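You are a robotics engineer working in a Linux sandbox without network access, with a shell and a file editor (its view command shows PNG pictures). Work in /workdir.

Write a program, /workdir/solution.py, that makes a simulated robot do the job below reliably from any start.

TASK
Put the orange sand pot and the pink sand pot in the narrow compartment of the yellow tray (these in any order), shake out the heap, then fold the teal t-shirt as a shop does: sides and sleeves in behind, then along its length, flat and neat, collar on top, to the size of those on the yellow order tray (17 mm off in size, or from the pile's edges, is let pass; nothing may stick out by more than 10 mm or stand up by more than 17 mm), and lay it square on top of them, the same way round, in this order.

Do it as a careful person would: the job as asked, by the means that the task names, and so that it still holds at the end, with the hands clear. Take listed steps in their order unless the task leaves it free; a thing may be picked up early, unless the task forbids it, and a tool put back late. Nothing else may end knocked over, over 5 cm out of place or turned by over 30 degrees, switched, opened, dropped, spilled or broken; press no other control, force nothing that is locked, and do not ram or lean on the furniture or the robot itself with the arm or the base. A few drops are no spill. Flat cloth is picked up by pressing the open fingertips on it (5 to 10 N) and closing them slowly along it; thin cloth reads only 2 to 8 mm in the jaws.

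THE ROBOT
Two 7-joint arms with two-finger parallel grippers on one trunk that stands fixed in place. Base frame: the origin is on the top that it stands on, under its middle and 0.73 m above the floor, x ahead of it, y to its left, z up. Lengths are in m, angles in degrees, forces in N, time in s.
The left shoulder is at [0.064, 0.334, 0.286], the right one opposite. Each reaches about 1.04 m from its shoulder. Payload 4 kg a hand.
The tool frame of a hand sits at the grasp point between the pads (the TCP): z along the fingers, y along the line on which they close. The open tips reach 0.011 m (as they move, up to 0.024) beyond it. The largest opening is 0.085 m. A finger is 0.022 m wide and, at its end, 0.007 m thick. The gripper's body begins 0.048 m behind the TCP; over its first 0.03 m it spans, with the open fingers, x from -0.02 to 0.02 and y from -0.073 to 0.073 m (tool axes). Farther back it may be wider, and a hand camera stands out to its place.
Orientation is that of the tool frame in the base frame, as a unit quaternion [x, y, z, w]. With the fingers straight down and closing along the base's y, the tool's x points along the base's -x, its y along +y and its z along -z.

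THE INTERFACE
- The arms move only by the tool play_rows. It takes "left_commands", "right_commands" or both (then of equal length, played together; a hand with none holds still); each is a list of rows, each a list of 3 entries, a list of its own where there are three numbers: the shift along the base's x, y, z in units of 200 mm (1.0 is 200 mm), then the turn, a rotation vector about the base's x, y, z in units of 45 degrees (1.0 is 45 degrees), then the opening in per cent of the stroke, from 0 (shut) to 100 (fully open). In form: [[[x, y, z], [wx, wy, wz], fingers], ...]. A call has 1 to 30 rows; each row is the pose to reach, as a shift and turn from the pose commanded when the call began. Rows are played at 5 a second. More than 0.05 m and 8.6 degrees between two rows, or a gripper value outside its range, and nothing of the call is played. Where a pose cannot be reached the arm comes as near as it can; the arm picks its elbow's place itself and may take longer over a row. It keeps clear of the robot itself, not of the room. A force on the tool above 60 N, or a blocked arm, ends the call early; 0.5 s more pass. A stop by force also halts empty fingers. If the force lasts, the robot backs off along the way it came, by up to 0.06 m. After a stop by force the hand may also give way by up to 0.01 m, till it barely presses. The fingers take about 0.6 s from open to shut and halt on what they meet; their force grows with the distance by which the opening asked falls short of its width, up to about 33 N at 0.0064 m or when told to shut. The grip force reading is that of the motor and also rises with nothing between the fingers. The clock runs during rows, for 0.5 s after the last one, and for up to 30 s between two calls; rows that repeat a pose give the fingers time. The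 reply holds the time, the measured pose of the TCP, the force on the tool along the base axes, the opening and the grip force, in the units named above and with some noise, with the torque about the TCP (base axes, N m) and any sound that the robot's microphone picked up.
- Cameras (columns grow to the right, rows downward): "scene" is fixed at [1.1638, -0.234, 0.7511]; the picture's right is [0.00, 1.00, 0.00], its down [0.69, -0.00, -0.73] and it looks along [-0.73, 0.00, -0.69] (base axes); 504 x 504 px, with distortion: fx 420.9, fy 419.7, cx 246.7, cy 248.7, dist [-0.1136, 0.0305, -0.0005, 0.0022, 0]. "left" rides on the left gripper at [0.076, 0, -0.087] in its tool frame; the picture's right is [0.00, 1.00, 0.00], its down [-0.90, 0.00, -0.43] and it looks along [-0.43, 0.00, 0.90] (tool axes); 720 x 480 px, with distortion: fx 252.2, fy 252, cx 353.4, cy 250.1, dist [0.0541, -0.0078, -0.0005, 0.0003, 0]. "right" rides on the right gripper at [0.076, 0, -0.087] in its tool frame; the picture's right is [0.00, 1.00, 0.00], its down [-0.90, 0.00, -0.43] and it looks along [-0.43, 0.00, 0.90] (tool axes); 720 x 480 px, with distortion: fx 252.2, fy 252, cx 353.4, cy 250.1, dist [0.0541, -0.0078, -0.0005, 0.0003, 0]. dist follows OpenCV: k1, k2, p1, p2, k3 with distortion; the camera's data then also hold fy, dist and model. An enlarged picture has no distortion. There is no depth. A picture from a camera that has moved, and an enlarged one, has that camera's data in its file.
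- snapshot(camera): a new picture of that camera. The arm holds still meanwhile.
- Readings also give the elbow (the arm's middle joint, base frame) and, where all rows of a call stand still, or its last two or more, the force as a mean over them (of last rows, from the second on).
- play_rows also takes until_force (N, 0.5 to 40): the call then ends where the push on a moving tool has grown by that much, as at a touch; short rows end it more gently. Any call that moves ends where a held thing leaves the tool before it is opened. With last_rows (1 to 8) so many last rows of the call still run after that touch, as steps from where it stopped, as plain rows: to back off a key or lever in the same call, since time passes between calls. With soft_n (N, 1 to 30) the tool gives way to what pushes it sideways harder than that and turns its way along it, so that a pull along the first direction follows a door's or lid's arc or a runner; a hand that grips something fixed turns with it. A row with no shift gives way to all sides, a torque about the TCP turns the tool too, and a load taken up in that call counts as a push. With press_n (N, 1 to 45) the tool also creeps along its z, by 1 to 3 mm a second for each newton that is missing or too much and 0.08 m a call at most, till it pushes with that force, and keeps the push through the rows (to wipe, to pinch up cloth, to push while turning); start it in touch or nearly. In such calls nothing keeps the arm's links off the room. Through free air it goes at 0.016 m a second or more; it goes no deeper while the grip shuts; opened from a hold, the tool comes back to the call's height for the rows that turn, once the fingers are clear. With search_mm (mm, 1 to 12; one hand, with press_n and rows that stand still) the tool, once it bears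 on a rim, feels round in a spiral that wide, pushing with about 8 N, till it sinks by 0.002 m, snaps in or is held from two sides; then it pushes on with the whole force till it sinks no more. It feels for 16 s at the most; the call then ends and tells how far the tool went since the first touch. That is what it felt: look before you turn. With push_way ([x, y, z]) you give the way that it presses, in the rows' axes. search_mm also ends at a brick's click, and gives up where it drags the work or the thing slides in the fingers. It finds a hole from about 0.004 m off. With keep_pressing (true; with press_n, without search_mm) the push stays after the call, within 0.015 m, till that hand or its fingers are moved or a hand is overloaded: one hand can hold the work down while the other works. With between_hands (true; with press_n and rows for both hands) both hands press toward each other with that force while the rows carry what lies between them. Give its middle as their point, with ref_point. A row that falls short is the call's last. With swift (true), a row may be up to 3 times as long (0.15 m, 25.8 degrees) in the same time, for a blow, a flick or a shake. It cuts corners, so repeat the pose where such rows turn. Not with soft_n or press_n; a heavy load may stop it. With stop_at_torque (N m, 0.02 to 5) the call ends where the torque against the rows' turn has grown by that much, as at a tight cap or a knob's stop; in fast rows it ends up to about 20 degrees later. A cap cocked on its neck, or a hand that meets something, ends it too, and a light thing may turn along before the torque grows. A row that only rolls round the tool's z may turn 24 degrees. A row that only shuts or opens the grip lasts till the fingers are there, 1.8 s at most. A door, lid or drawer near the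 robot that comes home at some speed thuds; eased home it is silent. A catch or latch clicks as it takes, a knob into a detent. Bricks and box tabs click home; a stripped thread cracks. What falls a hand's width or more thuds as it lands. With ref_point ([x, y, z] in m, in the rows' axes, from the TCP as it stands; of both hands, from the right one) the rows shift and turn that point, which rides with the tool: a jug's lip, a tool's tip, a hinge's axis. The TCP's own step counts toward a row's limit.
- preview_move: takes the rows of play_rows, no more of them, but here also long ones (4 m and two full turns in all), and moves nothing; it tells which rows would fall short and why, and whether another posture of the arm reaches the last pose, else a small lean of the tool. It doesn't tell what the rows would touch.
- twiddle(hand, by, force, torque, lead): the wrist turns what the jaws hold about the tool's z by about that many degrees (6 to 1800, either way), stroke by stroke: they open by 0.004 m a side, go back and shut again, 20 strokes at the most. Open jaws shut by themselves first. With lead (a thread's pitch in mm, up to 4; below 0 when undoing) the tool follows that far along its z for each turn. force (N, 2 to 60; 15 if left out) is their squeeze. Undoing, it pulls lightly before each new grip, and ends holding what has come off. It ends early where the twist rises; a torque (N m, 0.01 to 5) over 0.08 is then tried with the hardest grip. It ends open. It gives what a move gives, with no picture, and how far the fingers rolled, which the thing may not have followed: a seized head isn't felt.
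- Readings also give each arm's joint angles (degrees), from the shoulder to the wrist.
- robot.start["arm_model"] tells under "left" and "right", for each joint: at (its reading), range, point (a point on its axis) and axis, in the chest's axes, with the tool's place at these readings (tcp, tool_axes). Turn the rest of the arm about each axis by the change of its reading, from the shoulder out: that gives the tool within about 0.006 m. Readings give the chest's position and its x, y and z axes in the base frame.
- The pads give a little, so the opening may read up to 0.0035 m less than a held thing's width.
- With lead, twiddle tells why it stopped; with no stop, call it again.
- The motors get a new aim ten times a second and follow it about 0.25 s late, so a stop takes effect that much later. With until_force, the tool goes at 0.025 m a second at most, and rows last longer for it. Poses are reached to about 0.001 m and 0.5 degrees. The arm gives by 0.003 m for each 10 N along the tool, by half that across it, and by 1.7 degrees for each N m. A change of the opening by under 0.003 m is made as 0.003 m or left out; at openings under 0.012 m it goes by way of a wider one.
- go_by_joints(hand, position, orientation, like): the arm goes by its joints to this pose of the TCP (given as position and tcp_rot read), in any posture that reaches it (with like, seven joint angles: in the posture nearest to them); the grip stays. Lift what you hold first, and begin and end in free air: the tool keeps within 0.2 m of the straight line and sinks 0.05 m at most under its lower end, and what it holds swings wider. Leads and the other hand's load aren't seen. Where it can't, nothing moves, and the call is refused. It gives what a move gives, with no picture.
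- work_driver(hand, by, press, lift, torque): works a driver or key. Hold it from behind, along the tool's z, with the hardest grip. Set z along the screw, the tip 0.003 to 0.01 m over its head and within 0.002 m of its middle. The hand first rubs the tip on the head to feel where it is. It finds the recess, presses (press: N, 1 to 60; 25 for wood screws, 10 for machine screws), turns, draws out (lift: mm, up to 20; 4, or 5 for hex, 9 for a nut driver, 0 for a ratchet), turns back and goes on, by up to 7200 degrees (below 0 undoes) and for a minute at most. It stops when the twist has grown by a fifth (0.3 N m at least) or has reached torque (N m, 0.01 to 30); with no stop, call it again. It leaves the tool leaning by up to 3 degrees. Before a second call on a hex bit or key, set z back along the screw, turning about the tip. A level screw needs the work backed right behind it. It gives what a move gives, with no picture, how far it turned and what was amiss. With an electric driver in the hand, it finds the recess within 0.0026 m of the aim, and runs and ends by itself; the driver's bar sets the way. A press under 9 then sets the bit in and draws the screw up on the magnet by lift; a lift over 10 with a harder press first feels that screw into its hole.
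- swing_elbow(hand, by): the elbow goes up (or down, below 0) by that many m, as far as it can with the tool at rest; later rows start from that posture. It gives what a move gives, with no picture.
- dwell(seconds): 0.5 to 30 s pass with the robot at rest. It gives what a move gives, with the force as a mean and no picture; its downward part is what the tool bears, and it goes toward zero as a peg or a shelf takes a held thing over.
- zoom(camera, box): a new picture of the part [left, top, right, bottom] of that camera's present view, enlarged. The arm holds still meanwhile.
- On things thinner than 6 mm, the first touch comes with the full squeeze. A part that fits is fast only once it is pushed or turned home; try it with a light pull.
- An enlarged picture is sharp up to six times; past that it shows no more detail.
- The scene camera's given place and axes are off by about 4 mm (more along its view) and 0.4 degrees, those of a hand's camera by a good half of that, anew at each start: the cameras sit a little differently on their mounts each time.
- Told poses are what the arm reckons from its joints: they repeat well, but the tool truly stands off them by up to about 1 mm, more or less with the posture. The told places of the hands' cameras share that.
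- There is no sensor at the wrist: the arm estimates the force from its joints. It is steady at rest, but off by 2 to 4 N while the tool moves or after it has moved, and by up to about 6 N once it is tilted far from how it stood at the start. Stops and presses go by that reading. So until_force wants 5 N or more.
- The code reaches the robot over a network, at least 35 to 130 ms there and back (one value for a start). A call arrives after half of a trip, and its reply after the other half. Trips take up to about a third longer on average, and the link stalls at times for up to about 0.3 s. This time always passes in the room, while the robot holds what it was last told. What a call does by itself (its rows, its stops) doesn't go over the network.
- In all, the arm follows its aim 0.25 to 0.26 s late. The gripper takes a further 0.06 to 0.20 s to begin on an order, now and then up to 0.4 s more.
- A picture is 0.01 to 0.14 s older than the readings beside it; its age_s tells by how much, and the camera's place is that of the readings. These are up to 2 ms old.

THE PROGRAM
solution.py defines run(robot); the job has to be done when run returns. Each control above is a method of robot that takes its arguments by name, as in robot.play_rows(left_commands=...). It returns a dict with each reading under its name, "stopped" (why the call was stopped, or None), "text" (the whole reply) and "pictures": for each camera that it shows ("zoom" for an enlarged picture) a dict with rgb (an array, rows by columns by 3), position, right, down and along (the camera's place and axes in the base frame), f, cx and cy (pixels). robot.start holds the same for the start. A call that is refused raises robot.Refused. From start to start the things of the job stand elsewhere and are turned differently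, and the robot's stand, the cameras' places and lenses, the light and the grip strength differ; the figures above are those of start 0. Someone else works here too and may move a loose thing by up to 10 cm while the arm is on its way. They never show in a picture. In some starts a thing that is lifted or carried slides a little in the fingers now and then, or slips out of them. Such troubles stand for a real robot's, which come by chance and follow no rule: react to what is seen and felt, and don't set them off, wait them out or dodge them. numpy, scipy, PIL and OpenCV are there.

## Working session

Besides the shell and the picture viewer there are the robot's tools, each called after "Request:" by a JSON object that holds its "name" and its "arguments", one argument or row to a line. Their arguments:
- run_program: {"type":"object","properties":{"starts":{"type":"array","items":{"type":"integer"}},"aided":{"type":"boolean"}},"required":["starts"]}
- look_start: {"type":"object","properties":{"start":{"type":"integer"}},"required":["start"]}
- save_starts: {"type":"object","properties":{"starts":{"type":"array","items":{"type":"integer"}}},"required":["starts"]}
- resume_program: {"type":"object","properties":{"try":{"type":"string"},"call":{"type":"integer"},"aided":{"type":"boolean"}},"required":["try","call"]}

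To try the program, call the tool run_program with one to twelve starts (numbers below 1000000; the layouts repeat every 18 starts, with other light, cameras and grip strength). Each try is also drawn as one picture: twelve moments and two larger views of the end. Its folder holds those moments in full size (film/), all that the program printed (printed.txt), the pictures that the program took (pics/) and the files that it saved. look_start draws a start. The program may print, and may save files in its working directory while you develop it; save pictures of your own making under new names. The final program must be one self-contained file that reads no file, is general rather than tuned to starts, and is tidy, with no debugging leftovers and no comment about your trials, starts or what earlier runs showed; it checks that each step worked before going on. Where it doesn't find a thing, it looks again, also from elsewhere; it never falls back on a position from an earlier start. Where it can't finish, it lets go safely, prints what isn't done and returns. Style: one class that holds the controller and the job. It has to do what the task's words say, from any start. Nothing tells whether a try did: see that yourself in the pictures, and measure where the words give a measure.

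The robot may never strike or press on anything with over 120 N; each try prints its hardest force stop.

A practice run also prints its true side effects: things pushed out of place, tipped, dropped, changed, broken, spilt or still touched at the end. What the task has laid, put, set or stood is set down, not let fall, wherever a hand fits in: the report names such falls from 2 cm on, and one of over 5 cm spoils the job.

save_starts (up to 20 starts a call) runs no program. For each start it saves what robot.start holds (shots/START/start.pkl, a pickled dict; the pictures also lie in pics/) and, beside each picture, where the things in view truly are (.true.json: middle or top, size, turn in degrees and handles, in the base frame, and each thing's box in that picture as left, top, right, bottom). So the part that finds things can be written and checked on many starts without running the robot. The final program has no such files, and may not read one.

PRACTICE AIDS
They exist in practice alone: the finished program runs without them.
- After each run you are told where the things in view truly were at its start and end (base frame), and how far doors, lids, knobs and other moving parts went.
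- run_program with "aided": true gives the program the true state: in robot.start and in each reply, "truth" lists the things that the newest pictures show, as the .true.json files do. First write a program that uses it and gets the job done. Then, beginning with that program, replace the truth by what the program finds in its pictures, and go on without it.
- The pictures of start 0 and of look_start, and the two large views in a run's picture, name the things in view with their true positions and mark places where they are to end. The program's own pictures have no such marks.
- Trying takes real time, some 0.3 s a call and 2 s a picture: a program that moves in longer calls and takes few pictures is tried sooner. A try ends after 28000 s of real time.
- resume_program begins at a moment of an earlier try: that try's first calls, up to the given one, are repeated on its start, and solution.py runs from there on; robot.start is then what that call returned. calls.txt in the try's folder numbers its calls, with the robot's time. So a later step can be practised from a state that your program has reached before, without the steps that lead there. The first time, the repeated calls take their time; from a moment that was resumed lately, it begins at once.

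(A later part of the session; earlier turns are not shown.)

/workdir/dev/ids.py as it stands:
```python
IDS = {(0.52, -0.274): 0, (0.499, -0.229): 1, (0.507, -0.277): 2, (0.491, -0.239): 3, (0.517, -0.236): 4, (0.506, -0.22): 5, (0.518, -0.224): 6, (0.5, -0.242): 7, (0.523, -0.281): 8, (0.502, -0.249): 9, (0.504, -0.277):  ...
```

```bash
cd /workdir/dev; ls; cat mk.sh; cat main.py
```

```text
base.py
cl.py
cl2.py
cs.py
devx.py
dry.py
e1.py
e2.py
e3.py
e4.py
fold1.py
fold10.py
fold2.py
fold3.py
fold4.py
fold5.py
fold6.py
fold7.py
fold8.py
fold9.py
ft.py
geo.py
hm.py
hr.py
hv.py
ids.py
main.py
main_008.py
main_012.py
main_014.py
main_015.py
mk.sh
mock.py
mont.py
ns.py
o1.py
o2.py
per.py
real.py
res.py
rv.py
sm.py
sol_008.py
sv.py
sv2.py
sv3.py
t4.py
t5.py
t6.py
tab.py
tl.py
tp.py
tray.py
tray_008.py
tray_014.py
tt.py
v1
vm.py
#!/bin/bash
# usage: mk.sh fold4.py [dry|real]
cd /workdir/dev; cat main.py tray.py $1 ids.py devx.py ${2:-real}.py > ../solution.py
"""Put the sand pots away, shake out the t-shirt, fold it and lay it on the pile.

Places on the table are complex numbers x + iy in the base frame. Places on the shirt are
complex too: the way down from the collar + i times the way across from its middle.
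A hand's pose is [place of the fingertips, their height, yaw, lean, opening].
"""
from types import SimpleNamespace

import cv2
import numpy as np
from scipy.spatial.transform import Rotation

SIDE = {'left': 1, 'right': -1}
OTHER = {'left': 'right', 'right': 'left'}
SHOULDER = {'left': 0.064 + 0.334j, 'right': 0.064 - 0.334j}
SHOULDER_Z, UPPER_ARM, FOREARM, HAND, TIP = 0.286, 0.421, 0.314, 0.3335, 0.024
POSE_KEYS = ('at', 'z', 'yaw', 'lean', 'grip')

HALF_OUTLINE = np.array([0.012, 0.010 + 0.025j, 0.054j, 0.012 + 0.064j, 0.048 + 0.138j, 0.085 + 0.200j,
                         0.126 + 0.249j, 0.198 + 0.200j, 0.186 + 0.162j, 0.437 + 0.158j])
OUTLINE = np.r_[HALF_OUTLINE, HALF_OUTLINE[:0:-1].conj()]
BODY = OUTLINE[np.abs(OUTLINE.imag) < 0.17]
SLEEVE_TIP, HEM_CORNER = HALF_OUTLINE[6], HALF_OUTLINE[-1]
LENGTH = HEM_CORNER.real
GRIPS = {'hem': (HEM_CORNER, -0.707 - 0.707j, 0.024), 'shoulders': (0.044 + 0.13j, 0.912 - 0.41j, 0.018)}

POT, TRAY_RIM, TRAY_FLOOR, NARROW_FROM_END, PILE_EDGE, PILE_TOP = 0.044, 0.016, 0.004, 0.045, 0.033, 0.046

CELL, MAP_CORNER, MAP_SHAPE = 0.002, -0.02 - 0.50j, (520, 500)
MAP = MAP_CORNER + CELL * (np.arange(MAP_SHAPE[0])[:, None] + 1j * np.arange(MAP_SHAPE[1]))
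STRIP_TOP = 0.39 + 0.24j
STROKE, PINCH, FRICTION = 0.085, 40, 0.6
RIDGE = PINCH / 100 * STROKE / 2


class Failed(Exception):
    """The job cannot go on."""


class Slipped(Exception):
    """A step with the cloth went wrong, and may be tried again."""


def unit(v):
    return v / (np.abs(v) + 1e-12)


def degrees(v):
    return np.degrees(np.angle(v))


def cells(places, cell=CELL):
    q = (np.asarray(places) - MAP_CORNER) / cell
    return np.stack([q.imag, q.real], -1)


def places(pixels):
    pixels = np.asarray(pixels, float).reshape(-1, 2)
    return MAP_CORNER + (pixels[:, 1] + 1j * pixels[:, 0]) * CELL


def disc(radius):
    return cv2.getStructuringElement(cv2.MORPH_ELLIPSE, (2 * radius + 1, 2 * radius + 1))


class Job:
    def __init__(self, robot):
        self.robot = robot
        self.now = robot.start
        self.grip = {hand: 100.0 for hand in SIDE}
        self.wood = {}
        self.tray = self.pile = None

    # ---------------------------------------------------------------- moving

    @staticmethod
    def rotation(yaw, lean):
        swing = Rotation.from_rotvec(np.radians([lean.imag, -lean.real, 0]))
        return swing * Rotation.from_euler('z', yaw.real, degrees=True) * Rotation.from_quat([0, 1, 0, 0])

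    def tool(self, pose):
        turn = self.rotation(pose[2], pose[3])
        return np.array([pose[0].real, pose[0].imag, pose[1].real]) - turn.apply([0, 0, TIP]), turn

    def pose(self, hand):
        turn = Rotation.from_quat(self.now[hand + '_tcp_rot'])
        x, y, z = turn.apply([0, 0, 1])
        tip = np.array(self.now[hand + '_position']) + TIP * np.array([x, y, z])
        at = complex(tip[0], tip[1])
        lean = unit(complex(x, y)) * np.degrees(np.arccos(np.clip(-z, -1, 1)))
        yaw = -np.degrees((self.rotation(0, lean).inv() * turn).as_rotvec()[2])
        bearing = degrees(at - SHOULDER[hand])
        return np.array([at, tip[2], (yaw - bearing) % 360 + bearing, lean, self.grip[hand]])

    def holds(self, *hands):
        return all(0.0008 < self.now[hand + '_finger_gap'] < 0.02 for hand in hands)

    @staticmethod
    def within_reach(hand, pose):
        """The pose, leant as little as the arm needs to get there."""
        at, z, lean = pose[0], pose[1].real, pose[3]
        leans = lean + unit(at - SHOULDER[hand]) * np.array(sorted(np.arange(-45, 90, 0.5), key=abs))
        tilt = np.radians(np.abs(leans))
        sideways = unit(leans) * np.sin(tilt)
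        wrist = at - HAND * sideways - SHOULDER[hand]
        rise = z + HAND * np.cos(tilt) - SHOULDER_Z
        span = np.hypot(np.abs(wrist), rise)
        slope = np.arctan2(rise, np.abs(wrist)) - np.arccos(
            np.clip((FOREARM ** 2 + span ** 2 - UPPER_ARM ** 2) / (2 * FOREARM * span), -1, 1))
        bend = np.cos(slope) * (sideways / unit(wrist)).real - np.sin(slope) * np.cos(tilt)
        fine = (span > 0.254) & (span < 0.712) & (bend > np.cos(np.radians(109)))
        least = np.argmax(fine)
        bearing = degrees(wrist[least])
        return np.array([at, z, np.clip(pose[2].real, bearing + 10, bearing + 350), leans[least], pose[4]])

    def rows_between(self, start, end, step, turn):
        count = max(1, int(max(abs(end[hand][0] - start[hand][0]) for hand in end) / step))
        while count < 150:
            rows = {hand: [start[hand] + (end[hand] - start[hand]) * k / count for k in range(count + 1)] for hand in end}
            rows = {hand: [r[0]] + [self.within_reach(hand, p) for p in r[1:-1]] + [r[-1]] for hand, r in rows.items()}
            tools = [[self.tool(p) for p in r] for r in rows.values()]
            if all(np.linalg.norm(b[0] - a[0]) <= step and np.degrees((b[1] * a[1].inv()).magnitude()) <= turn
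                   for t in tools for a, b in zip(t, t[1:])):
                return {hand: r[1:] for hand, r in rows.items()}
            count += 1 + count // 12
        raise Failed('there is no smooth way for the arms')

    def move(self, *legs, step=0.047, rest=0, **options):
        """Play legs of the form {hand: {pose key: value}} in one go. True if the hands got there."""
        hands = [hand for hand in SIDE if any(hand in leg for leg in legs)]
        turn = 8.0
        if options.get('swift'):
            step, turn = 0.14, 24.0
        poses = {hand: self.pose(hand) for hand in hands}
        tracks = {hand: [pose] for hand, pose in poses.items()}
        for leg in legs:
            goals = {}
            for hand in hands:
                wish = leg.get(hand, {})
                goal = np.array([wish.get(key, value) for key, value in zip(POSE_KEYS, poses[hand])], complex)
                if 'at' in wish:
                    goal[3] = wish.get('lean', 0)
                goals[hand] = self.within_reach(hand, goal) if 'at' in wish or 'z' in wish else goal
            for hand, rows in self.rows_between(poses, goals, leg.get('step', step), turn).items():
                tracks[hand] += rows
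            poses = goals
        tracks = {hand: track + track[-1:] * rest for hand, track in tracks.items()}
        for first in range(0, len(tracks[hands[0]]) - 1, 30):
            commands = {hand + '_commands': self.commands(track[first:first + 31]) for hand, track in tracks.items()}
            self.now = self.robot.play_rows(**commands, **options)
            self.grip.update({hand: commands[hand + '_commands'][-1][2] for hand in hands})
            if self.now['stopped']:
                return False
        return all(np.linalg.norm((self.pose(hand) - poses[hand])[:2]) < 0.012 for hand in hands)

    def commands(self, track):
        origin, facing = self.tool(track[0])
        rows, last = [], np.zeros(3)
        for pose in track[1:]:
            place, turn = self.tool(pose)
            short = (turn * facing.inv()).as_rotvec()
            long = short * (1 - 2 * np.pi / max(np.linalg.norm(short), 1e-9))
            last = min(short, long, key=lambda v: np.linalg.norm(v - last))
            rows.append([((place - origin) / 0.2).tolist(), (np.degrees(last) / 45).tolist(),
                         float(np.clip(pose[4].real, 0, 100))])
        return rows

    def ready(self, hand, yaw):
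        """Go by the joints to a posture with the elbow on top, from which rows reach the whole table."""
        at, yaw = 0.45 + 0.27j * SIDE[hand], np.clip(yaw, 25, 335)
        bearing = degrees(at - SHOULDER[hand])
        like = [-SIDE[hand] * bearing, 13, 0, 93, 0, 75, SIDE[hand] * (180 + bearing - yaw)]
        self.now = self.robot.go_by_joints(hand=hand, position=[at.real, at.imag, 0.3], like=[float(q) for q in like],
                                           orientation=self.rotation(yaw, 0).as_quat().tolist())

    @staticmethod
    def aside(hand):
        return {hand: dict(at=0.40 + 0.34j * SIDE[hand], z=0.2)}

    @staticmethod
    def yaw_margin(hand, at, yaw):
        """Degrees that the wrist can still turn either way."""
        return 175 - abs(yaw - degrees(at - SHOULDER[hand]) - 180)

    def yaw_for(self, hand, at, closing):
        return max((degrees(closing) + 90 + 180 * k for k in (-1, 0, 1, 2)), key=lambda yaw: self.yaw_margin(hand, at, yaw))

    @staticmethod
    def share(a, b):
        """Give two places to the hands so that the arms stay farthest apart."""
        def room(pair):
            arms = [SHOULDER[hand] + (at - SHOULDER[hand]) * np.linspace(0, 1, 25) for hand, at in zip(SIDE, pair)]
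            return np.abs(arms[0][:, None] - arms[1]).min()
        return ('left', 'right') if room((a, b)) > room((b, a)) else ('right', 'left')

    def pair(self, middle, axis, z, **more):
        return {hand: dict(at=middle + side * axis / 2, z=z, **{k: v[hand] for k, v in more.items()})
                for hand, side in SIDE.items()}

    def swing(self, middle, axis, z, yaws, leans=None, start=None):
        """Legs that take both hands to middle +- axis / 2, turning them about each other."""
        start = start or {hand: dict(zip(POSE_KEYS, self.pose(hand))) for hand in SIDE}
        left, right = start['left'], start['right']
        middle0, axis0 = (left['at'] + right['at']) / 2, left['at'] - right['at']
        change = np.log(axis / axis0)
        leans = leans or {hand: 0 for hand in SIDE}
        return [self.pair(middle0 + f * (middle - middle0), axis0 * np.exp(f * change), left['z'] + f * (z - left['z']),
                          yaw={hand: (1 - f) * start[hand]['yaw'] + f * yaws[hand] for hand in SIDE},
                          lean={hand: (1 - f) * start[hand].get('lean', 0) + f * leans[hand] for hand in SIDE})
                for f in np.linspace(0, 1, 2 + int(abs(change.imag) / 0.26))[1:]]

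    @staticmethod
    def laying_curve(length):
        """(way on, height) pairs along which cloth that hangs this far down lies down just taut."""
        heights = length * np.array([0.93, 0.8, 0.55, 0.3, 0.1])
        lying = length + FRICTION * heights - np.sqrt((length + FRICTION * heights) ** 2 - length ** 2 + heights ** 2)
        return [(0.0, length)] + list(zip(lying * (1 + FRICTION * np.arccosh(1 + heights / (FRICTION * lying))), heights))

    # ---------------------------------------------------------------- seeing

    def look(self, hand, at, height=0.43, lean=0.0):
        """A picture of the table round a place, free of the fingers."""
        tilt = np.radians(lean)
        camera = 0.076 * np.cos(tilt) - 0.111 * np.sin(tilt)
        middle = (height + 0.111) * (np.tan(tilt + 0.337) + np.tan(tilt - 0.576)) / 2
        if not self.holds(OTHER[hand]):
            self.move(self.aside(OTHER[hand]))
        self.move({hand: dict(at=at - camera - middle, z=height, yaw=180, lean=lean, grip=100)}, rest=1)
        return self.picture(hand)

    def picture(self, hand, down=0.12):
        """A picture from a hand, its colours balanced so that the table is grey. More down shows the fingers."""
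        camera = self.robot.start['pictures'][hand]
        f, cx, cy = camera['f'], camera['cx'], camera['cy']
        top, bottom = max(0, int(cy + (down - 1.12) * f)), int(cy + down * f)
        half = 0.75 * (bottom - top)
        picture = self.robot.zoom(camera=hand, box=[int(cx - half), top, int(cx + half), bottom])['pictures']['zoom']
        picture = dict(picture, rgb=cv2.GaussianBlur(np.asarray(picture['rgb'], np.float32), (0, 0), 0.8))
        if hand not in self.wood:
            view = self.top_view(picture, 0)
            colours = view[view[..., 0] > 10]
            self.wood[hand] = np.median(colours / colours[:, :1], axis=0)
        return dict(picture, rgb=picture['rgb'] / self.wood[hand])

    @staticmethod
    def top_view(picture, z, spots=MAP):
        """What a picture shows of a level plane, as a map; black where it shows nothing."""
        rays = np.stack([spots.real, spots.imag, np.full(spots.shape, z)], -1) - picture['position']
        depth = np.maximum(rays @ picture['along'], 1e-3)
        columns = picture['cx'] + picture['f'] * (rays @ picture['right']) / depth
        rows = picture['cy'] + picture['f'] * (rays @ picture['down']) / depth
        return cv2.remap(picture['rgb'], columns.astype(np.float32), rows.astype(np.float32), cv2.INTER_LINEAR)

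    @staticmethod
    def teal(view):
        red, green, blue = cv2.split(view)
        return ((green > 1.42 * red) & (blue < 1.7 * green) & (green > 20)).astype(np.uint8)

    @staticmethod
    def largest(mask):
        """The largest patch of a mask, with its holes filled."""
        contours = cv2.findContours(mask, cv2.RETR_EXTERNAL, cv2.CHAIN_APPROX_NONE)[0]
        patch = np.zeros_like(mask)
        return cv2.drawContours(patch, [max(contours, key=cv2.contourArea)], -1, 1, -1) if contours else patch

    @staticmethod
    def paint(canvas, polygon, value, cell=CELL):
        return cv2.fillPoly(canvas, [np.round(cells(polygon, cell) * 16).astype(np.int32)], value, shift=4)

    @staticmethod
    def unfolded(fit, points):
        """Table places of points on the shirt. A fit is [x, y, turn] + [fold's normal, its offset, x, y near it]."""
        return complex(fit[0], fit[1]) + (points - LENGTH / 2) * np.exp(1j * fit[2])

    @staticmethod
    def past_fold(fit, points):
        return ((points - complex(fit[5], fit[6])) / np.exp(1j * fit[3])).real - fit[4]

    def mirrored(self, fit, points):
        return points - 2 * np.exp(1j * fit[3]) * self.past_fold(fit, points)

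    def silhouette(self, fit, shape, cell):
        """The fitted shirt as a map: 1 where it has only a sleeve, 3 where it has its body."""
        canvas = np.zeros(shape, np.uint8)
        for outline, value in ((OUTLINE, 1), (BODY, 3)):
            flat = self.unfolded(fit, outline)
            self.paint(canvas, flat, value, cell)
            if len(fit) > 3:
                self.paint(canvas, self.mirrored(fit, flat), value, cell)
        if len(fit) > 3:
            beyond = complex(fit[5], fit[6]) + np.exp(1j * fit[3]) * (fit[4] + np.array([-1j, 1j, 1 + 1j, 1 - 1j]))
< truncated lines 354-375 >
... best
                    for way in ways:
                        for trial in (fit + step * way, fit - step * way):
                            score = overlap(trial)
                            if score > best:
                                fit, best = trial, score
            return best, fit

        return max(map(refine, sorted(seeds, key=overlap)[-count:]), key=lambda result: result[0])

    def fit_outline(self, shirt):
        """The best (overlap, fit) of the shirt's outline, lying flat or with one fold."""
        middle, turns = shirt.points.mean(), np.radians(np.arange(0, 360, 10))
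        fits = [self.best_fit(shirt, [[middle.real, middle.imag, turn] for turn in turns], 4)]
        hull = places(cv2.approxPolyDP(cv2.convexHull(cv2.findNonZero(shirt.mask)), 5, True))
        for a, b in sorted(zip(hull, np.roll(hull, 1)), key=lambda edge: -abs(edge[0] - edge[1]))[:4]:
            near, normal = (a + b) / 2, 1j * unit(a - b)
            normal *= np.sign(((near - middle) / normal).real)
            local, seeds = (hull - near) / normal, []
            for turn in turns:
                shape = (OUTLINE - LENGTH / 2) * np.exp(1j * turn) / normal
                for along in (local.imag.min() - shape.imag.min(), local.imag.max() - shape.imag.max()):
                    for back in (0, 0.03):
                        at = near + normal * complex(local.real.min() - shape.real.min() - back, along)
                        seeds.append([at.real, at.imag, turn, np.angle(normal), -0.008, near.real, near.imag])
            fits.append(self.best_fit(shirt, seeds, 3))
        return max(fits, key=lambda result: result[0] + 0.03 * (len(result[1]) == 3))

    def shirt_in(self, picture, z):
        view = self.top_view(picture, z)
        seen = (view.sum(-1) > 10).astype(np.uint8)
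        size = self.pile.size / 2 + 0.012 + 0.012j
        corners = self.pile.at + self.pile.collar * np.array([size, size.conjugate(), -size, -size.conjugate()])
        for parallax in (0, 0.04):
            self.paint(seen, corners + parallax * unit(self.pile.at - complex(*picture['position'][:2])), 0)
        teal = self.teal(view) & seen
        mask = cv2.morphologyEx(self.largest(cv2.morphologyEx(teal, cv2.MORPH_CLOSE, disc(2))), cv2.MORPH_OPEN, disc(1))
        if mask.sum() * CELL ** 2 < 0.008:
            return None
        printed = cv2.erode(mask, disc(3)) & (1 - teal) & (view[..., 0] > 0.7 * np.median(view[..., 0][seen > 0]))
        return SimpleNamespace(view=view, mask=mask, seen=seen, points=places(cv2.findNonZero(mask)),
                               printed=places(cv2.findNonZero(printed)) if printed.sum() * CELL ** 2 > 0.0008 else None)

    def see_shirt(self, hand='right', at=0.36 + 0j, z=0.005):
        """Find the shirt on the table, looking again from elsewhere until all of it is in view."""
        others = [0.36 - 0.17j, 0.36 + 0.12j, 0.55 + 0.05j]
        shirt = None
        while others:
            shirt = self.shirt_in(self.look(hand, at), z) or shirt
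            if shirt is None:
                at = others.pop(0)
                continue
            cut = cv2.dilate(shirt.mask, disc(2)) & (shirt.view.sum(-1) <= 10)
            if cut.sum() < 30 or len(others) < 3:
                break
            others.pop()
            at += 0.07 * unit(places(cv2.findNonZero(cut)).mean() - at)
        if shirt is None:
            raise Failed('the t-shirt is nowhere to be seen')
        return shirt

    # ---------------------------------------------------------------- cloth

    def pinch(self, spots, floor=0.0, opening=PINCH, afresh=True):
        """Pinch up cloth. spots: {hand: {at, yaw, inward}}."""
        for hand, spot in spots.items():
            if afresh and not self.holds(OTHER[hand]):
                self.ready(hand, spot['yaw'])
        for attempt in range(3):
            spots = {hand: {**spot, 'at': spot['at'] + (0.007 * spot['inward'] if attempt else 0)} for hand, spot in spots.items()}
            above = {hand: dict(spot, z=floor + (0.05 if attempt else 0.11), grip=opening + 8 * attempt) for hand, spot in spots.items()}
            if not (self.move(above) or self.move(above)):
                break
            self.move({hand: dict(spot, z=floor + 0.005) for hand, spot in spots.items()})
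            self.move({hand: {} for hand in spots}, rest=2, press_n=7)
            self.move({hand: dict(grip=0) for hand in spots}, press_n=7)
            spots = {hand: spot for hand, spot in spots.items() if not self.holds(hand)}
            if not spots:
                return
        raise Slipped('the cloth could not be pinched up')

    def carry(self, *legs, **options):
        """Move with cloth in hand, and make sure that it is still there."""
        hands = [hand for hand in SIDE if self.grip[hand] == 0]
        self.move(*legs, **options)
        if self.now['stopped'] or not self.holds(*hands):
            raise Slipped('the cloth slipped or caught on the way')

    def release(self, *hands, opening=PINCH):
        self.move({hand: dict(grip=opening) for hand in hands})
        self.withdraw(*hands)

    def withdraw(self, *hands):
        poses = {hand: self.pose(hand) for hand in hands}
        clear = {hand: dict(at=p[0] - 0.09 * unit(p[3]) * np.sin(np.radians(abs(p[3]))), z=p[1] + 0.09, lean=p[3])
                 for hand, p in poses.items()}
        for attempt in range(3):
            if self.move(clear):
                break

    @staticmethod
    def tip_spot(shirt, tip):
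        """Where to pinch a tip of the cloth, and the way inward from there."""
        inward = unit(shirt.points[np.abs(shirt.points - tip) < 0.06].mean() - tip)
        return dict(at=shirt.points[np.abs(shirt.points - tip - 0.026 * inward) < 0.016].mean(), inward=inward)

    def flap_spot(self, shirt):
        """Where to pinch the flap that sticks out most from the bulk of the cloth."""
        depth = cv2.distanceTransform(shirt.mask, cv2.DIST_L2, 5)
        radius = 0.65 * depth.max()
        beyond = (cv2.distanceTransform((depth < radius).astype(np.uint8), cv2.DIST_L2, 5) - radius) * shirt.mask
        beyond[:int(cells(0.11)[1])] = beyond[int(cells(0.64)[1]):] = 0
        flap = self.largest((beyond > min(3, beyond.max() / 2)).astype(np.uint8))
        return self.tip_spot(shirt, places(cv2.minMaxLoc(beyond * flap)[3])[0])

    def take_ends(self, shirt):
        """Take the heap by a tip, draw it out over the table, and take its other end too."""
        spot = self.flap_spot(shirt)
        hand = 'left' if 0.27 < abs(spot['at'] - SHOULDER['left']) < 0.66 else 'right'
        other, way = OTHER[hand], 1j * SIDE[hand]
        self.move(self.aside(other))
        self.pinch({hand: dict(spot, yaw=self.yaw_for(hand, spot['at'], spot['inward']))})
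        start = 0.37 - 0.25 * way
        self.carry({hand: dict(at=(spot['at'] + 0.37) / 2, z=0.28)}, {hand: dict(at=start, z=0.53)})
        self.carry(*[{hand: dict(at=start + (on + 0.03) * way, z=z)} for on, z in self.laying_curve(0.49)],
                   {hand: dict(at=start + 0.53 * way, z=0.015)})
        shirt = self.see_shirt(other, 0.36 - 0.08 * way)
        spot = self.tip_spot(shirt, shirt.points[np.argmax(np.abs(shirt.points - self.pose(hand)[0]))])
        self.pinch({other: dict(spot, yaw=self.yaw_for(other, spot['at'], spot['inward']))})

    def take_sleeves(self, shirt, fit):
        """Take both sleeves, if they lie well apart."""
        tips = self.unfolded(fit, np.array([SLEEVE_TIP, SLEEVE_TIP.conjugate()]))
        if len(fit) > 3:
            tips = np.where(self.past_fold(fit, tips) > 0, self.mirrored(fit, tips), tips)
        spots = [self.tip_spot(shirt, shirt.points[np.argmin(np.abs(shirt.points - tip))]) for tip in tips]
        if abs(spots[0]['at'] - spots[1]['at']) < 0.25:
            return False
        self.pinch({hand: dict(spot, yaw=self.yaw_for(hand, spot['at'], spot['inward']))
                    for hand, spot in zip(self.share(spots[0]['at'], spots[1]['at']), spots)})
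        return True

    def shake_out(self):
        """Lift what both hands hold, shake it and lay it down."""
        span = np.clip(abs(self.pose('left')[0] - self.pose('right')[0]), 0.16, 0.47)
        self.carry(*self.swing(0.46, 1j * span, 0.40, {hand: self.pose(hand)[2] for hand in SIDE}))
        self.carry(*[self.pair(0.46 + ahead, 1j * span, z) for ahead, z in [(0.03, 0.46), (0.03, 0.46), (0, 0.38), (0, 0.38)] * 2],
                   swift=True)
        self.lay(0.26, -1, 1j * span, 0.32, slip=0.04)

    def lay(self, end, way, axis, length, slip=0.02, clear=0.025, level=0.0, **more):
        """Lay down what hangs from both hands, drawing it along a way until the hands are at end."""
        touch = end - way * (length + slip)
        self.carry(self.pair(touch - way * 1.5 * clear, axis, level + length + clear, **more), rest=2)
        legs = [self.pair(touch + way * (on + slip * min(1, 3 * on / length)), axis, level + z, **more)
                for on, z in self.laying_curve(length)]
        self.carry(*legs, self.pair(end, axis, level + 0.006, **more), step=0.04)
        self.release(*SIDE)

    def grab_spot(self, shirt, fit, point, inward, inset, corner):
        """Where a point of the outline lies, if it can be pinched there alone; else None."""
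        flat = self.unfolded(fit, np.array([point, point + inward * inset]))
        if len(fit) > 3:
            other = self.mirrored(fit, flat)
            layers = cv2.pointPolygonTest(cells(self.unfolded(fit, OUTLINE)).astype(np.float32), cells(other[1]).tolist(), True)
            if layers * CELL > -0.02:
                return None
            if self.past_fold(fit, flat[1]) > 0:
                flat = other
        inward = unit(flat[1] - flat[0])
        local = (shirt.points - flat[0]) / inward
        near = local[np.abs(local) < 0.06] if corner else local[(np.abs(local.imag) < 0.008) & (np.abs(local.real) < 0.09)]
        if len(near) < 10 or abs(near.real.min()) > (0.04 if corner or len(fit) > 3 else 0.075):
            return None
        edge = near[near.real < near.real.min() + 0.004].mean()
        return dict(at=flat[0] + inward * (edge + inset - 0.002), inward=inward)

    def hang_and_lay(self, shirt, fit, edge):
        """Hang the shirt by its hem or its shoulders and lay it down along x, face up.

        Gives the fit that it should have then, or None if that edge can't be had.
        """
        point, inward, inset = GRIPS[edge]
        spots = [self.grab_spot(shirt, fit, p, i, inset, edge == 'hem')
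                 for p, i in ((point, inward), (np.conj(point), np.conj(inward)))]
        if None in spots:
            return None
        hands = self.share(spots[0]['at'], spots[1]['at'])
        spots = dict(zip(hands, spots))
        held = point + inward * inset
        axis = spots['left']['at'] - spots['right']['at']
        turn, yaws = degrees(1j / axis), {}
        for hand, spot in spots.items():
            twist = (degrees(1j * axis / spot['inward']) + 90) % 180 - 90
            ends = [x + 1j * held.imag * SIDE[hand] for x in (0.15, 0.65)]
            spot['yaw'] = max((degrees(spot['inward']) + 90 + 180 * k for k in (-1, 0, 1, 2)), key=lambda yaw: min(
                [self.yaw_margin(hand, spot['at'], yaw)] + [self.yaw_margin(hand, at, yaw + turn + twist) for at in ends]))
            yaws[hand] = spot['yaw'] + turn + twist
        self.pinch(spots)
        axis = 2j * held.imag
        length = max(held.real, LENGTH - held.real)
        self.carry(*self.swing(0.40, axis, length + 0.04, yaws), rest=1)
        print_may_be_covered = len(fit) > 3 and edge == 'hem'
        down = SIDE[hands[0]] * (1 if shirt.printed is not None or print_may_be_covered else -1)
        way = down if edge == 'hem' else -down
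        middle = min(0.355, self.tray.near - 0.012 - LENGTH / 2) - (0.035j if way > 0 else 0.01j)
        self.lay(middle + way * (length - LENGTH / 2), way, axis, length, **(dict(slip=0.0, clear=0.015) if way > 0 else {}))
        return [middle.real, middle.imag, np.angle(down)]

    @staticmethod
    def extent(points, origin, way):
        """How far the cloth reaches back and forth along a line."""
        local = (points - origin) / way
        on = local.real[np.abs(local.imag) < 0.004]
        return np.array([on.min() - CELL / 2, on.max() + CELL / 2]) if len(on) else np.zeros(2)

    def lies_open(self, shirt, fit):
        """Whether the shirt lies face up along x, with no part of its body turned under."""
        if len(fit) > 3 or shirt.printed is None or abs(np.sin(fit[2])) > 0.3:
            return False
        down, middle = np.exp(1j * fit[2]), complex(fit[0], fit[1])
        short = [LENGTH - np.interp(abs(across), HALF_OUTLINE.imag[:7], HALF_OUTLINE.real[:7])
                 - np.ptp(self.extent(shirt.points, middle + 1j * across * down, down)) for across in (-0.09, 0, 0.09)]
        narrow = [2 * HEM_CORNER.imag - np.ptp(self.extent(shirt.points, middle + on * down, 1j * down)) for on in (0.06, 0.16)]
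        self.log('open?', np.round(short, 3), np.round(narrow, 3))
        return np.abs(short + narrow).max() < self.V['open'] and ((shirt.printed.mean() - middle) / down).real < 0

    def spread(self):
        """Work the shirt until it lies open. Gives what is seen of it, and its fit."""
        expected, passes = None, []
        for attempt in range(self.V['rounds']):
            shirt = self.see_shirt()
            score, fit = self.best_fit(shirt, [expected], 1) if expected else (0, None)
            if score < 0.8:
                score, fit = self.fit_outline(shirt)
            self.note(shirt, score, fit)
            if passes[-1:] == ['shoulders'] and score > 0.85 and self.lies_open(shirt, fit):
                return shirt, fit
            if attempt == self.V['rounds'] - 1:
                break
            known = score > 0.8 + 0.06 * (len(fit) > 3) and len(passes) < 6
            edges = ['shoulders'] if passes[-1:] == ['hem'] and shirt.printed is not None else ['hem', 'shoulders']
            expected = None
            try:
                for edge in edges if known else ():
                    expected = self.hang_and_lay(shirt, fit, edge)
                    if expected:
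                        passes.append(edge)
                        break
                else:
                    if not (known and 'sleeves' not in passes and self.take_sleeves(shirt, fit)):
                        passes, known = [], False
                        self.take_ends(shirt)
                    passes += ['sleeves'] * known
                    self.shake_out()
            except Slipped as trouble:
                self.log('slipped', trouble)
                self.let_go()
        raise Failed('the t-shirt would not lie open')

    def let_go(self):
        """Lower whatever the hands hold and open them."""
        hands = [hand for hand in SIDE if self.grip[hand] == 0]
        if hands:
            self.release(*hands)
```

```bash
cd /workdir/dev; cat fold10.py; cat devx.py; cat real.py
```

```text
    # ---------------------------------------------------------------- folding

    def fold_sides(self, shirt, fit):
        """Hang the shirt from one side's fold line, and lay it down to and fro, collar to the left.

        The far side goes down first, the middle on top of it, and the near side trails under.
        """
        down, half = np.exp(1j * fit[2]), self.pile.size.imag / 2
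        line = self.unfolded(fit, LENGTH / 2 + 1j * (half - 0.012))
        ends = line + down * (self.extent(shirt.points, line, down) + [0.024, -0.02] + 1j * np.array(self.V['line']))
        yaw = degrees(1j * down) % 180 + 90
        self.pinch({hand: dict(at=at, yaw=yaw, inward=side * down) for (hand, side), at in zip(SIDE.items(), ends)})
        axis = 1j * (abs(ends[0] - ends[1]) + 0.008)
        edge = STRIP_TOP - 0.045j - axis / 2 + half
        self.carry(*self.swing(edge, axis, 0.36, {hand: yaw + degrees(-1j / down) for hand in SIDE}), rest=1)
        self.state('hung')

        def path(hand):
            width = 2 * half - self.V['narrow'][hand == 'right']
            turn = edge + SIDE[hand] * axis / 2 - RIDGE - width
            back = [(0, width, 0), (width - 0.065, 0.05, -10), (width - 0.012, 0.035, -20)]
            if self.V['taut']:
                back = [(on, z + 0.005, -20 * on / width) for on, z in self.laying_curve(width)[:-1]]
            return [dict(at=turn + on, z=z, lean=lean) for on, z, lean in (
                (0.12, 0.33, 0), (0.01, 0.25, 0), (-0.06, width + self.V['dip'], 0), *back, (width, 0.01, -20))]
        self.carry(*[dict(zip(SIDE, leg)) for leg in zip(*map(path, SIDE))], step=0.035)
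        self.state('sides')
        self.release(*SIDE)

    def see_strip(self, hand, at):
        """The shirt with its sides in: the middle of its collar end, the way down, its length and widths."""
        strip = self.see_shirt(hand, at, 0.012)
        top, down = strip.points.mean(), -1j
        for _ in range(3):
            along = ((strip.points - top) / down).real
            top, length = top + down * (along.min() - CELL / 2), np.ptp(along) + CELL
            depths = np.arange(0.045, length - 0.02, 0.01)
            edges = np.array([self.extent(strip.points, top + depth * down, 1j * down) for depth in depths])
            slope, offset = np.polyfit(depths, edges.mean(1), 1)
            top, down = top + 1j * down * offset, down * unit(1 + 1j * slope)
        strip.top, strip.down, strip.length, strip.widths = top, down, length, np.ptp(edges, axis=1)
        self.note_strip(strip)
        return strip

    def lay_on_pile(self, strip):
        """Lift the strip by its fold line, and lay both halves on the pile together, their ends first.

        The pinches are wide and well in from the edges, so that they hold the sides shut while it hangs.
        """
        V = self.V
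        depth, opening, way, top = V['depth'], V['opening'], self.pile.collar, self.pile.top
        free, line = depth - opening / 100 * STROKE / 2, strip.top + depth * strip.down
        ends = self.extent(strip.points, line, 1j * strip.down) + [V['inset'], -V['inset']]
        middle, span, up = line + 1j * strip.down * ends.mean(), np.ptp(ends), -strip.down

        def leg(at, z, way, leans, **more):
            return {hand: dict(at=at + 0.5j * side * span * way, z=z, yaw=degrees(way) - 90 * side, lean=-1j * way * lean,
                               inward=-1j * side * way, **more) for (hand, side), lean in zip(SIDE.items(), leans)}
        self.pinch(leg(middle, 0, up, (17, -10)), 0.004, opening)
        self.state('strip held')
        span += V['stretch']
        self.carry(leg(middle, 0.1, up, (18 - 10j, -8 + 5j)), leg(middle, top + free + 0.04, up, (22 - 15j, -6 + 8j)), step=0.03)
        self.side_view(middle, 0.15, 0.18)
        touch, slip = self.pile.at + way * (depth / 2 + V['past'] + V['slip']), V['slip']
        self.carry(leg(touch + 0.01 * way, top + free + 0.03, way, (26 - 18j, 12j)), rest=2, step=0.03)
        self.side_view(touch, 0.15, 0.18)
        end, leans = touch - way * (free + slip), (28 - 12j, 20j)
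        self.carry(*[leg(touch - way * (on + slip * min(1, 3 * on / free)), top + 0.008 + z, way, (26 - 16j, 15j))
                     for on, z in self.laying_curve(free)[:-1]], leg(end, top + 0.022, way, leans), step=0.03)
        self.state('on pile')
        self.move(leg(end - 0.012 * way, top + 0.022, way, leans, grip=45), step=0.004)
        self.move(leg(end - 0.05 * way, top + 0.03, way, leans), step=0.015)
        self.withdraw(*SIDE)

    def survey(self):
        """Heights over the pile, from three pictures. Rows run across the pile, columns toward its collar."""
        local = np.arange(-0.16, 0.16, 0.001) + 1j * np.arange(-0.14, 0.14, 0.001)[:, None]
        spots = self.pile.at + self.pile.collar * local
        pictures = [self.look('right', self.pile.at + shift, 0.30, 12) for shift in (-0.06, -0.055j, 0.035j)]
        levels, costs = np.arange(0, 0.12, 0.0015), []
        for z in levels:
            grains = []
            for picture in pictures:
                grey = np.log(self.top_view(picture, z, spots).sum(-1) + 10)
                grain = grey - cv2.GaussianBlur(grey, (0, 0), 4)
                grains.append(grain / np.sqrt(cv2.GaussianBlur(grain ** 2, (0, 0), 4) + 1e-6))
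            costs.append(cv2.GaussianBlur(np.var(grains, axis=0), (0, 0), 4))
        heights = cv2.medianBlur(np.argmin(costs, axis=0).astype(np.uint8), 11) * levels[1]
        return SimpleNamespace(local=local, heights=heights, view=self.top_view(pictures[-1], 0.06, spots))

    def pat(self, spots, z=0.055):
        legs = []
        for spot in spots:
            at = self.pile.at + self.pile.collar * spot
            legs += [{'right': dict(at=at, z=0.10, yaw=degrees(self.pile.collar) + 90, grip=28)}, {'right': dict(z=z)}, {'right': dict(z=0.10)}]
        self.move({'right': dict(legs[0]['right'], z=0.14)}, *legs)

    def humps(self, survey, count):
        heights, spots = survey.heights * (np.abs(survey.local.real) < 0.1) * (np.abs(survey.local.imag) < 0.08), []
        heights = cv2.GaussianBlur(heights, (0, 0), 4)
        for _ in range(count):
            spots.append(survey.local.flat[heights.argmax()])
            heights[np.abs(survey.local - spots[-1]) < 0.02] = 0
        return spots

    def stroke(self, z):
        legs, way = [], self.pile.collar
        for b in (-0.055, 0.055):
            legs += [{'right': dict(at=self.pile.at + way * complex(a, b), z=h, yaw=degrees(way) + 180, grip=28, step=0.02)}
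                     for a, h in ((-0.07, 0.11), (-0.06, z), (0.08, z), (0.09, 0.11))]
        self.move({'right': dict(legs[0]['right'], z=0.14)})
        self.move(*legs, step=0.025)

    def fold(self, shirt, fit):
        self.fold_sides(shirt, fit)
        self.see_tray()
        strip = self.see_strip('right', STRIP_TOP - 0.22j)
        self.side_view(strip.top + strip.down * 0.22, 0.01, 0.24)
        self.lay_on_pile(strip)
        self.log('PILE DONE')
        self.final('laid')
        self.pat([complex(a, b) for b in (-0.066, -0.022, 0.022, 0.066) for a in (-0.075, -0.02, 0.025, 0.07)])
        survey = self.final('patted')
        if self.V['stroke']:
            self.stroke(self.V['stroke'])
        else:
            self.pat(self.humps(survey, 8) * 2, 0.053)
        self.final('again')


import time, json
class Dev(Job):
    def __init__(self, robot):
        super().__init__(robot)
        self.t0 = time.time(); self.file = open('log.txt', 'w'); self.n = 0; self.cam = 'right'
        self.truth = robot.start.get('truth')
    def log(self, *a):
        print(f'[{self.now["t"]:.1f} {time.time()-self.t0:.0f}s]', *a, file=self.file, flush=True)
    def say(self, *a):
        self.log(*a); print(*a, flush=True)
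    def fmt(self, h):
        p = self.pose(h)
        return f"{h[0]} ({p[0].real:.3f},{p[0].imag:.3f},{p[1].real:.4f}) yaw {p[2].real:.0f} lean ({p[3].real:.0f},{p[3].imag:.0f}) gap {self.now[h+'_finger_gap']} F {self.now[h+'_wrist_force']} q {[round(a) for a in self.now[h+'_joint angles']]} el {np.round(self.now[h+'_elbow'],2).tolist()}"
    def state(self, tag):
        for h in SIDE: self.log(' ', tag, self.fmt(h))
    def move(self, *legs, **kw):
        ok = super().move(*legs, **kw)
        hands = [h for h in SIDE if any(h in l for l in legs)]
        if not ok and 'press_n' not in kw or self.now['stopped']:
            self.log('!! SHORT', self.now['stopped'], {h: {k: np.round(v, 3) for k, v in legs[-1].get(h, {}).items()} for h in hands}, self.now['text'][:300].replace('\n', ' '))
        for h in hands: self.log('    ', 'press' if 'press_n' in kw else 'move', self.fmt(h))
        return ok
    def thing(self, name):
        for x in self.truth or []:
            if x['name'] == name: return x
    def picture(self, hand, *a):
        self.cam = hand
        real = self.robot
        class Spy:
            start = real.start
            def zoom(s, **k):
                r = real.zoom(**k); self.truth = r.get('truth'); return r
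        self.robot = Spy()
        try: p = super().picture(hand, *a)
        finally: self.robot = real
        t = self.thing('teal t-shirt')
        if t: self.log('truth', {k: t[k] for k in ('own_corners', 'neck', 'lies_open', 'top_z')}, t['centre'][2])
        return p
    def save(self, tag, view, crop=True):
        self.n += 1
        im = np.clip(view, 0, 255).astype(np.uint8)
        if crop: im = im[45:345, 70:450]
        im = np.ascontiguousarray(im[:, :, ::-1]); cv2.putText(im, tag, (3, 14), 0, 0.45, (255, 255, 255), 1)
        cv2.imwrite(f'v{self.n:02d}.png', im)
    def colour(self, view):
        return view * self.wood.get(self.cam, 1)
    def note(self, shirt, score, fit):
        t = self.thing('teal t-shirt') or {}
        self.log('fit', round(score, 3), np.round(fit, 3).tolist(), 'face', shirt.printed is not None)
        im = np.ascontiguousarray(self.colour(shirt.view))
        if score > 0.7: cv2.drawContours(im, cv2.findContours(self.silhouette(fit, MAP_SHAPE, CELL), 0, 1)[0], -1, (255, 0, 0), 1)
        self.save(f"{score:.2f} open {t.get('lies_open')} top {t.get('top_z')}", im)
    def note_strip(self, s):
        t = self.thing('teal t-shirt') or {}
        self.log('strip', np.round(s.top, 3), round(degrees(s.down), 1), 'len', round(s.length, 3), 'widths', np.round(s.widths[::3], 3).tolist())
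        self.save(f"L {s.length:.3f} W {s.widths.min():.3f}-{s.widths.max():.3f} top {t.get('top_z')}", self.colour(s.view))
    def tip_spot(self, shirt, tip):
        spot = super().tip_spot(shirt, tip)
        im = np.ascontiguousarray(self.colour(shirt.view)); cv2.circle(im, tuple(cells(spot['at']).astype(int).tolist()), 4, (255, 0, 0), -1)
        self.save('tip', im)
        return spot
    def pinch(self, spots, *a):
        self.log('pinch', {h: np.round(s['at'], 3).item() for h, s in spots.items()}, a)
        super().pinch(spots, *a)
    def hang_and_lay(self, shirt, fit, edge):
        self.log('pass', edge)
        return super().hang_and_lay(shirt, fit, edge)
    def lay(self, end, way, axis, length, **k):
        super().lay(end, way, axis, length, **k)
    def side_view(self, at, z, r):
        p = self.robot.start['pictures']['scene']
        d = np.array([at.real, at.imag, z]) - p['position']; k = d @ p['along']
        u = p['cx'] + p['f'] * (d @ p['right']) / k; v = p['cy'] + p['f'] * (d @ p['down']) / k; r = p['f'] * r / k
        try: self.robot.zoom(camera='scene', box=[int(max(0, u - r)), int(max(0, v - r)), int(min(504, u + r)), int(min(504, v + r))])
        except self.robot.Refused: pass
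    def hand_views(self):
        for h in SIDE: self.robot.snapshot(camera=h)
    def final(self, tag):
        s = self.survey()
        t = self.thing('teal t-shirt') or {}
        self.log(tag, t)
        im = np.ascontiguousarray(np.clip(self.colour(s.view), 0, 255).astype(np.uint8))
        hm = np.ascontiguousarray(cv2.applyColorMap(np.clip((s.heights - 0.046) / 0.04 * 255, 0, 255).astype('B'), cv2.COLORMAP_TURBO)[:, :, ::-1])
        for i in (im, hm): cv2.rectangle(i, (160 - 114, 140 - 94), (160 + 114, 140 + 94), (255, 0, 0), 1)
        self.save(f"{tag} top {t.get('top_z')} med {np.median(s.heights[60:220, 60:240]):.3f}", np.hstack([im, hm]), False)
        if tag != 'patted': self.side_view(self.pile.at, 0.06, 0.17)
        return s
    def true_pile(self):
        N = [t for t in self.robot.start['truth'] if t['name'].startswith('narrow')][0]
        v = 1j * np.exp(1j * np.radians(N['yaw']))
        self.pile = SimpleNamespace(at=complex(*N['top'][:2]) + 0.178 * v, collar=v, size=0.229 + 0.189j, top=0.046)
        self.tray = SimpleNamespace(near=0.564, at=self.pile.at - 0.04j)

class Dry(Dev):
    def holds(self, *hands): return all(self.grip[h] < 1 for h in hands)
    def move(self, *legs, **kw):
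        kw.pop('press_n', None)
        legs = [{h: (dict(w, z=max(np.real(w['z']), self.floor)) if isinstance(w, dict) and 'z' in w else w) for h, w in l.items()} for l in legs]
        return super().move(*legs, **kw)
    def fake(self, mask, printed=0j):
        mask = (mask > 0).astype(np.uint8)
        view = np.full(MAP_SHAPE + (3,), 100, np.float32); view[mask > 0] = (50, 120, 118)
        return SimpleNamespace(view=view, mask=mask, seen=np.ones_like(mask), points=places(cv2.findNonZero(mask)), printed=np.array([printed]))
    def see_shirt(self, hand='right', at=0.36 + 0j, z=0):
        self.look(hand, at)
        return self.queue.pop(0)
    def see_tray(self): self.look('right', self.tray.at - 0.05, 0.40, 10)
    def side_view(self, *a): pass
    def hand_views(self): pass
    def final(self, tag):
        for shift in (-0.06, -0.055j, 0.035j): self.look('right', self.pile.at + shift, 0.30, 12)
    def humps(self, *a): return [0.08 + 0.07j, -0.09 - 0.07j, 0.08 - 0.07j]
    def script(self, k):
        Z = lambda: np.zeros(MAP_SHAPE, np.uint8)
        h = np.array([.35 - .11j, .31 - .08j, .28 - .12j, .24 - .08j, .15 - .13j, .16 - .23j, .28 - .24j, .3 - .16j])
        heap = self.fake(self.paint(Z(), h if k % 2 else 0.487 - 0.322j - h, 1))
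        bundle = lambda s: self.fake(self.paint(Z(), np.array([.37 + .27j * s, .43, .39 - .22j * s, .33 - .1j * s]), 1))
        ss = self.fake(self.silhouette([.335, 0, 0 , np.pi, 0, .25, 0], MAP_SHAPE, CELL))
        P = False
        if P: ss.printed = None
        flat = lambda P, y=0: self.fake(self.silhouette([.335, y, np.pi if P else 0], MAP_SHAPE, CELL), 0.4 if P else 0.28)
        box = lambda a, b: self.fake(self.paint(Z(), np.array([.297 + 1j * a, .483 + 1j * a, .483 + 1j * b, .297 + 1j * b]), 1))
        self.queue = [heap, bundle(1), ss, flat(P, -0.035), flat(P, -0.01), box(.235, -.205)]

BASE = dict(rounds=10, open=0.024, narrow=(0.058, 0.070), line=(0.008, 0.006), taut=True, dip=-0.012,
            depth=0.228, opening=85, inset=0.048, stretch=0.0, slip=0.015, past=0.008, stroke=0)
ORDER = [n % 18 for n in range(100, 112)]
def variant(me):
    i = ORDER.index(me) if me in ORDER else me % 12
    V = dict(BASE)
    V['narrow'], V['line'] = [((0.058, 0.070), (0.008, 0.006)), ((0.052, 0.064), (0.011, 0.009))][i % 2]
    V['inset'] = [0.045, 0.055][i // 2 % 2]
    V['opening'] = [70, 85, 100][i // 4]
    V['slip'] = [0.015, 0.03, 0.045][i % 3]
    V['stroke'] = [0, 0.066, 0, 0.070][(i + i // 4) % 4]
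    return V

def run(robot):
    import traceback
    s = Dev(robot)
    me = IDS[tuple(s.thing('orange sand pot')['centre'][:2])]
    s.V = variant(me); s.log(me, s.V)
    try:
        s.ready('right', 180); s.ready('left', 90)
        s.put_pots(); s.log('POTS DONE', s.tray, s.pile)
        shirt, fit = s.spread(); s.log('SPREAD DONE')
        s.fold(shirt, fit)
    except Exception:
        s.say(traceback.format_exc()[-300:])
    s.say('done')
```

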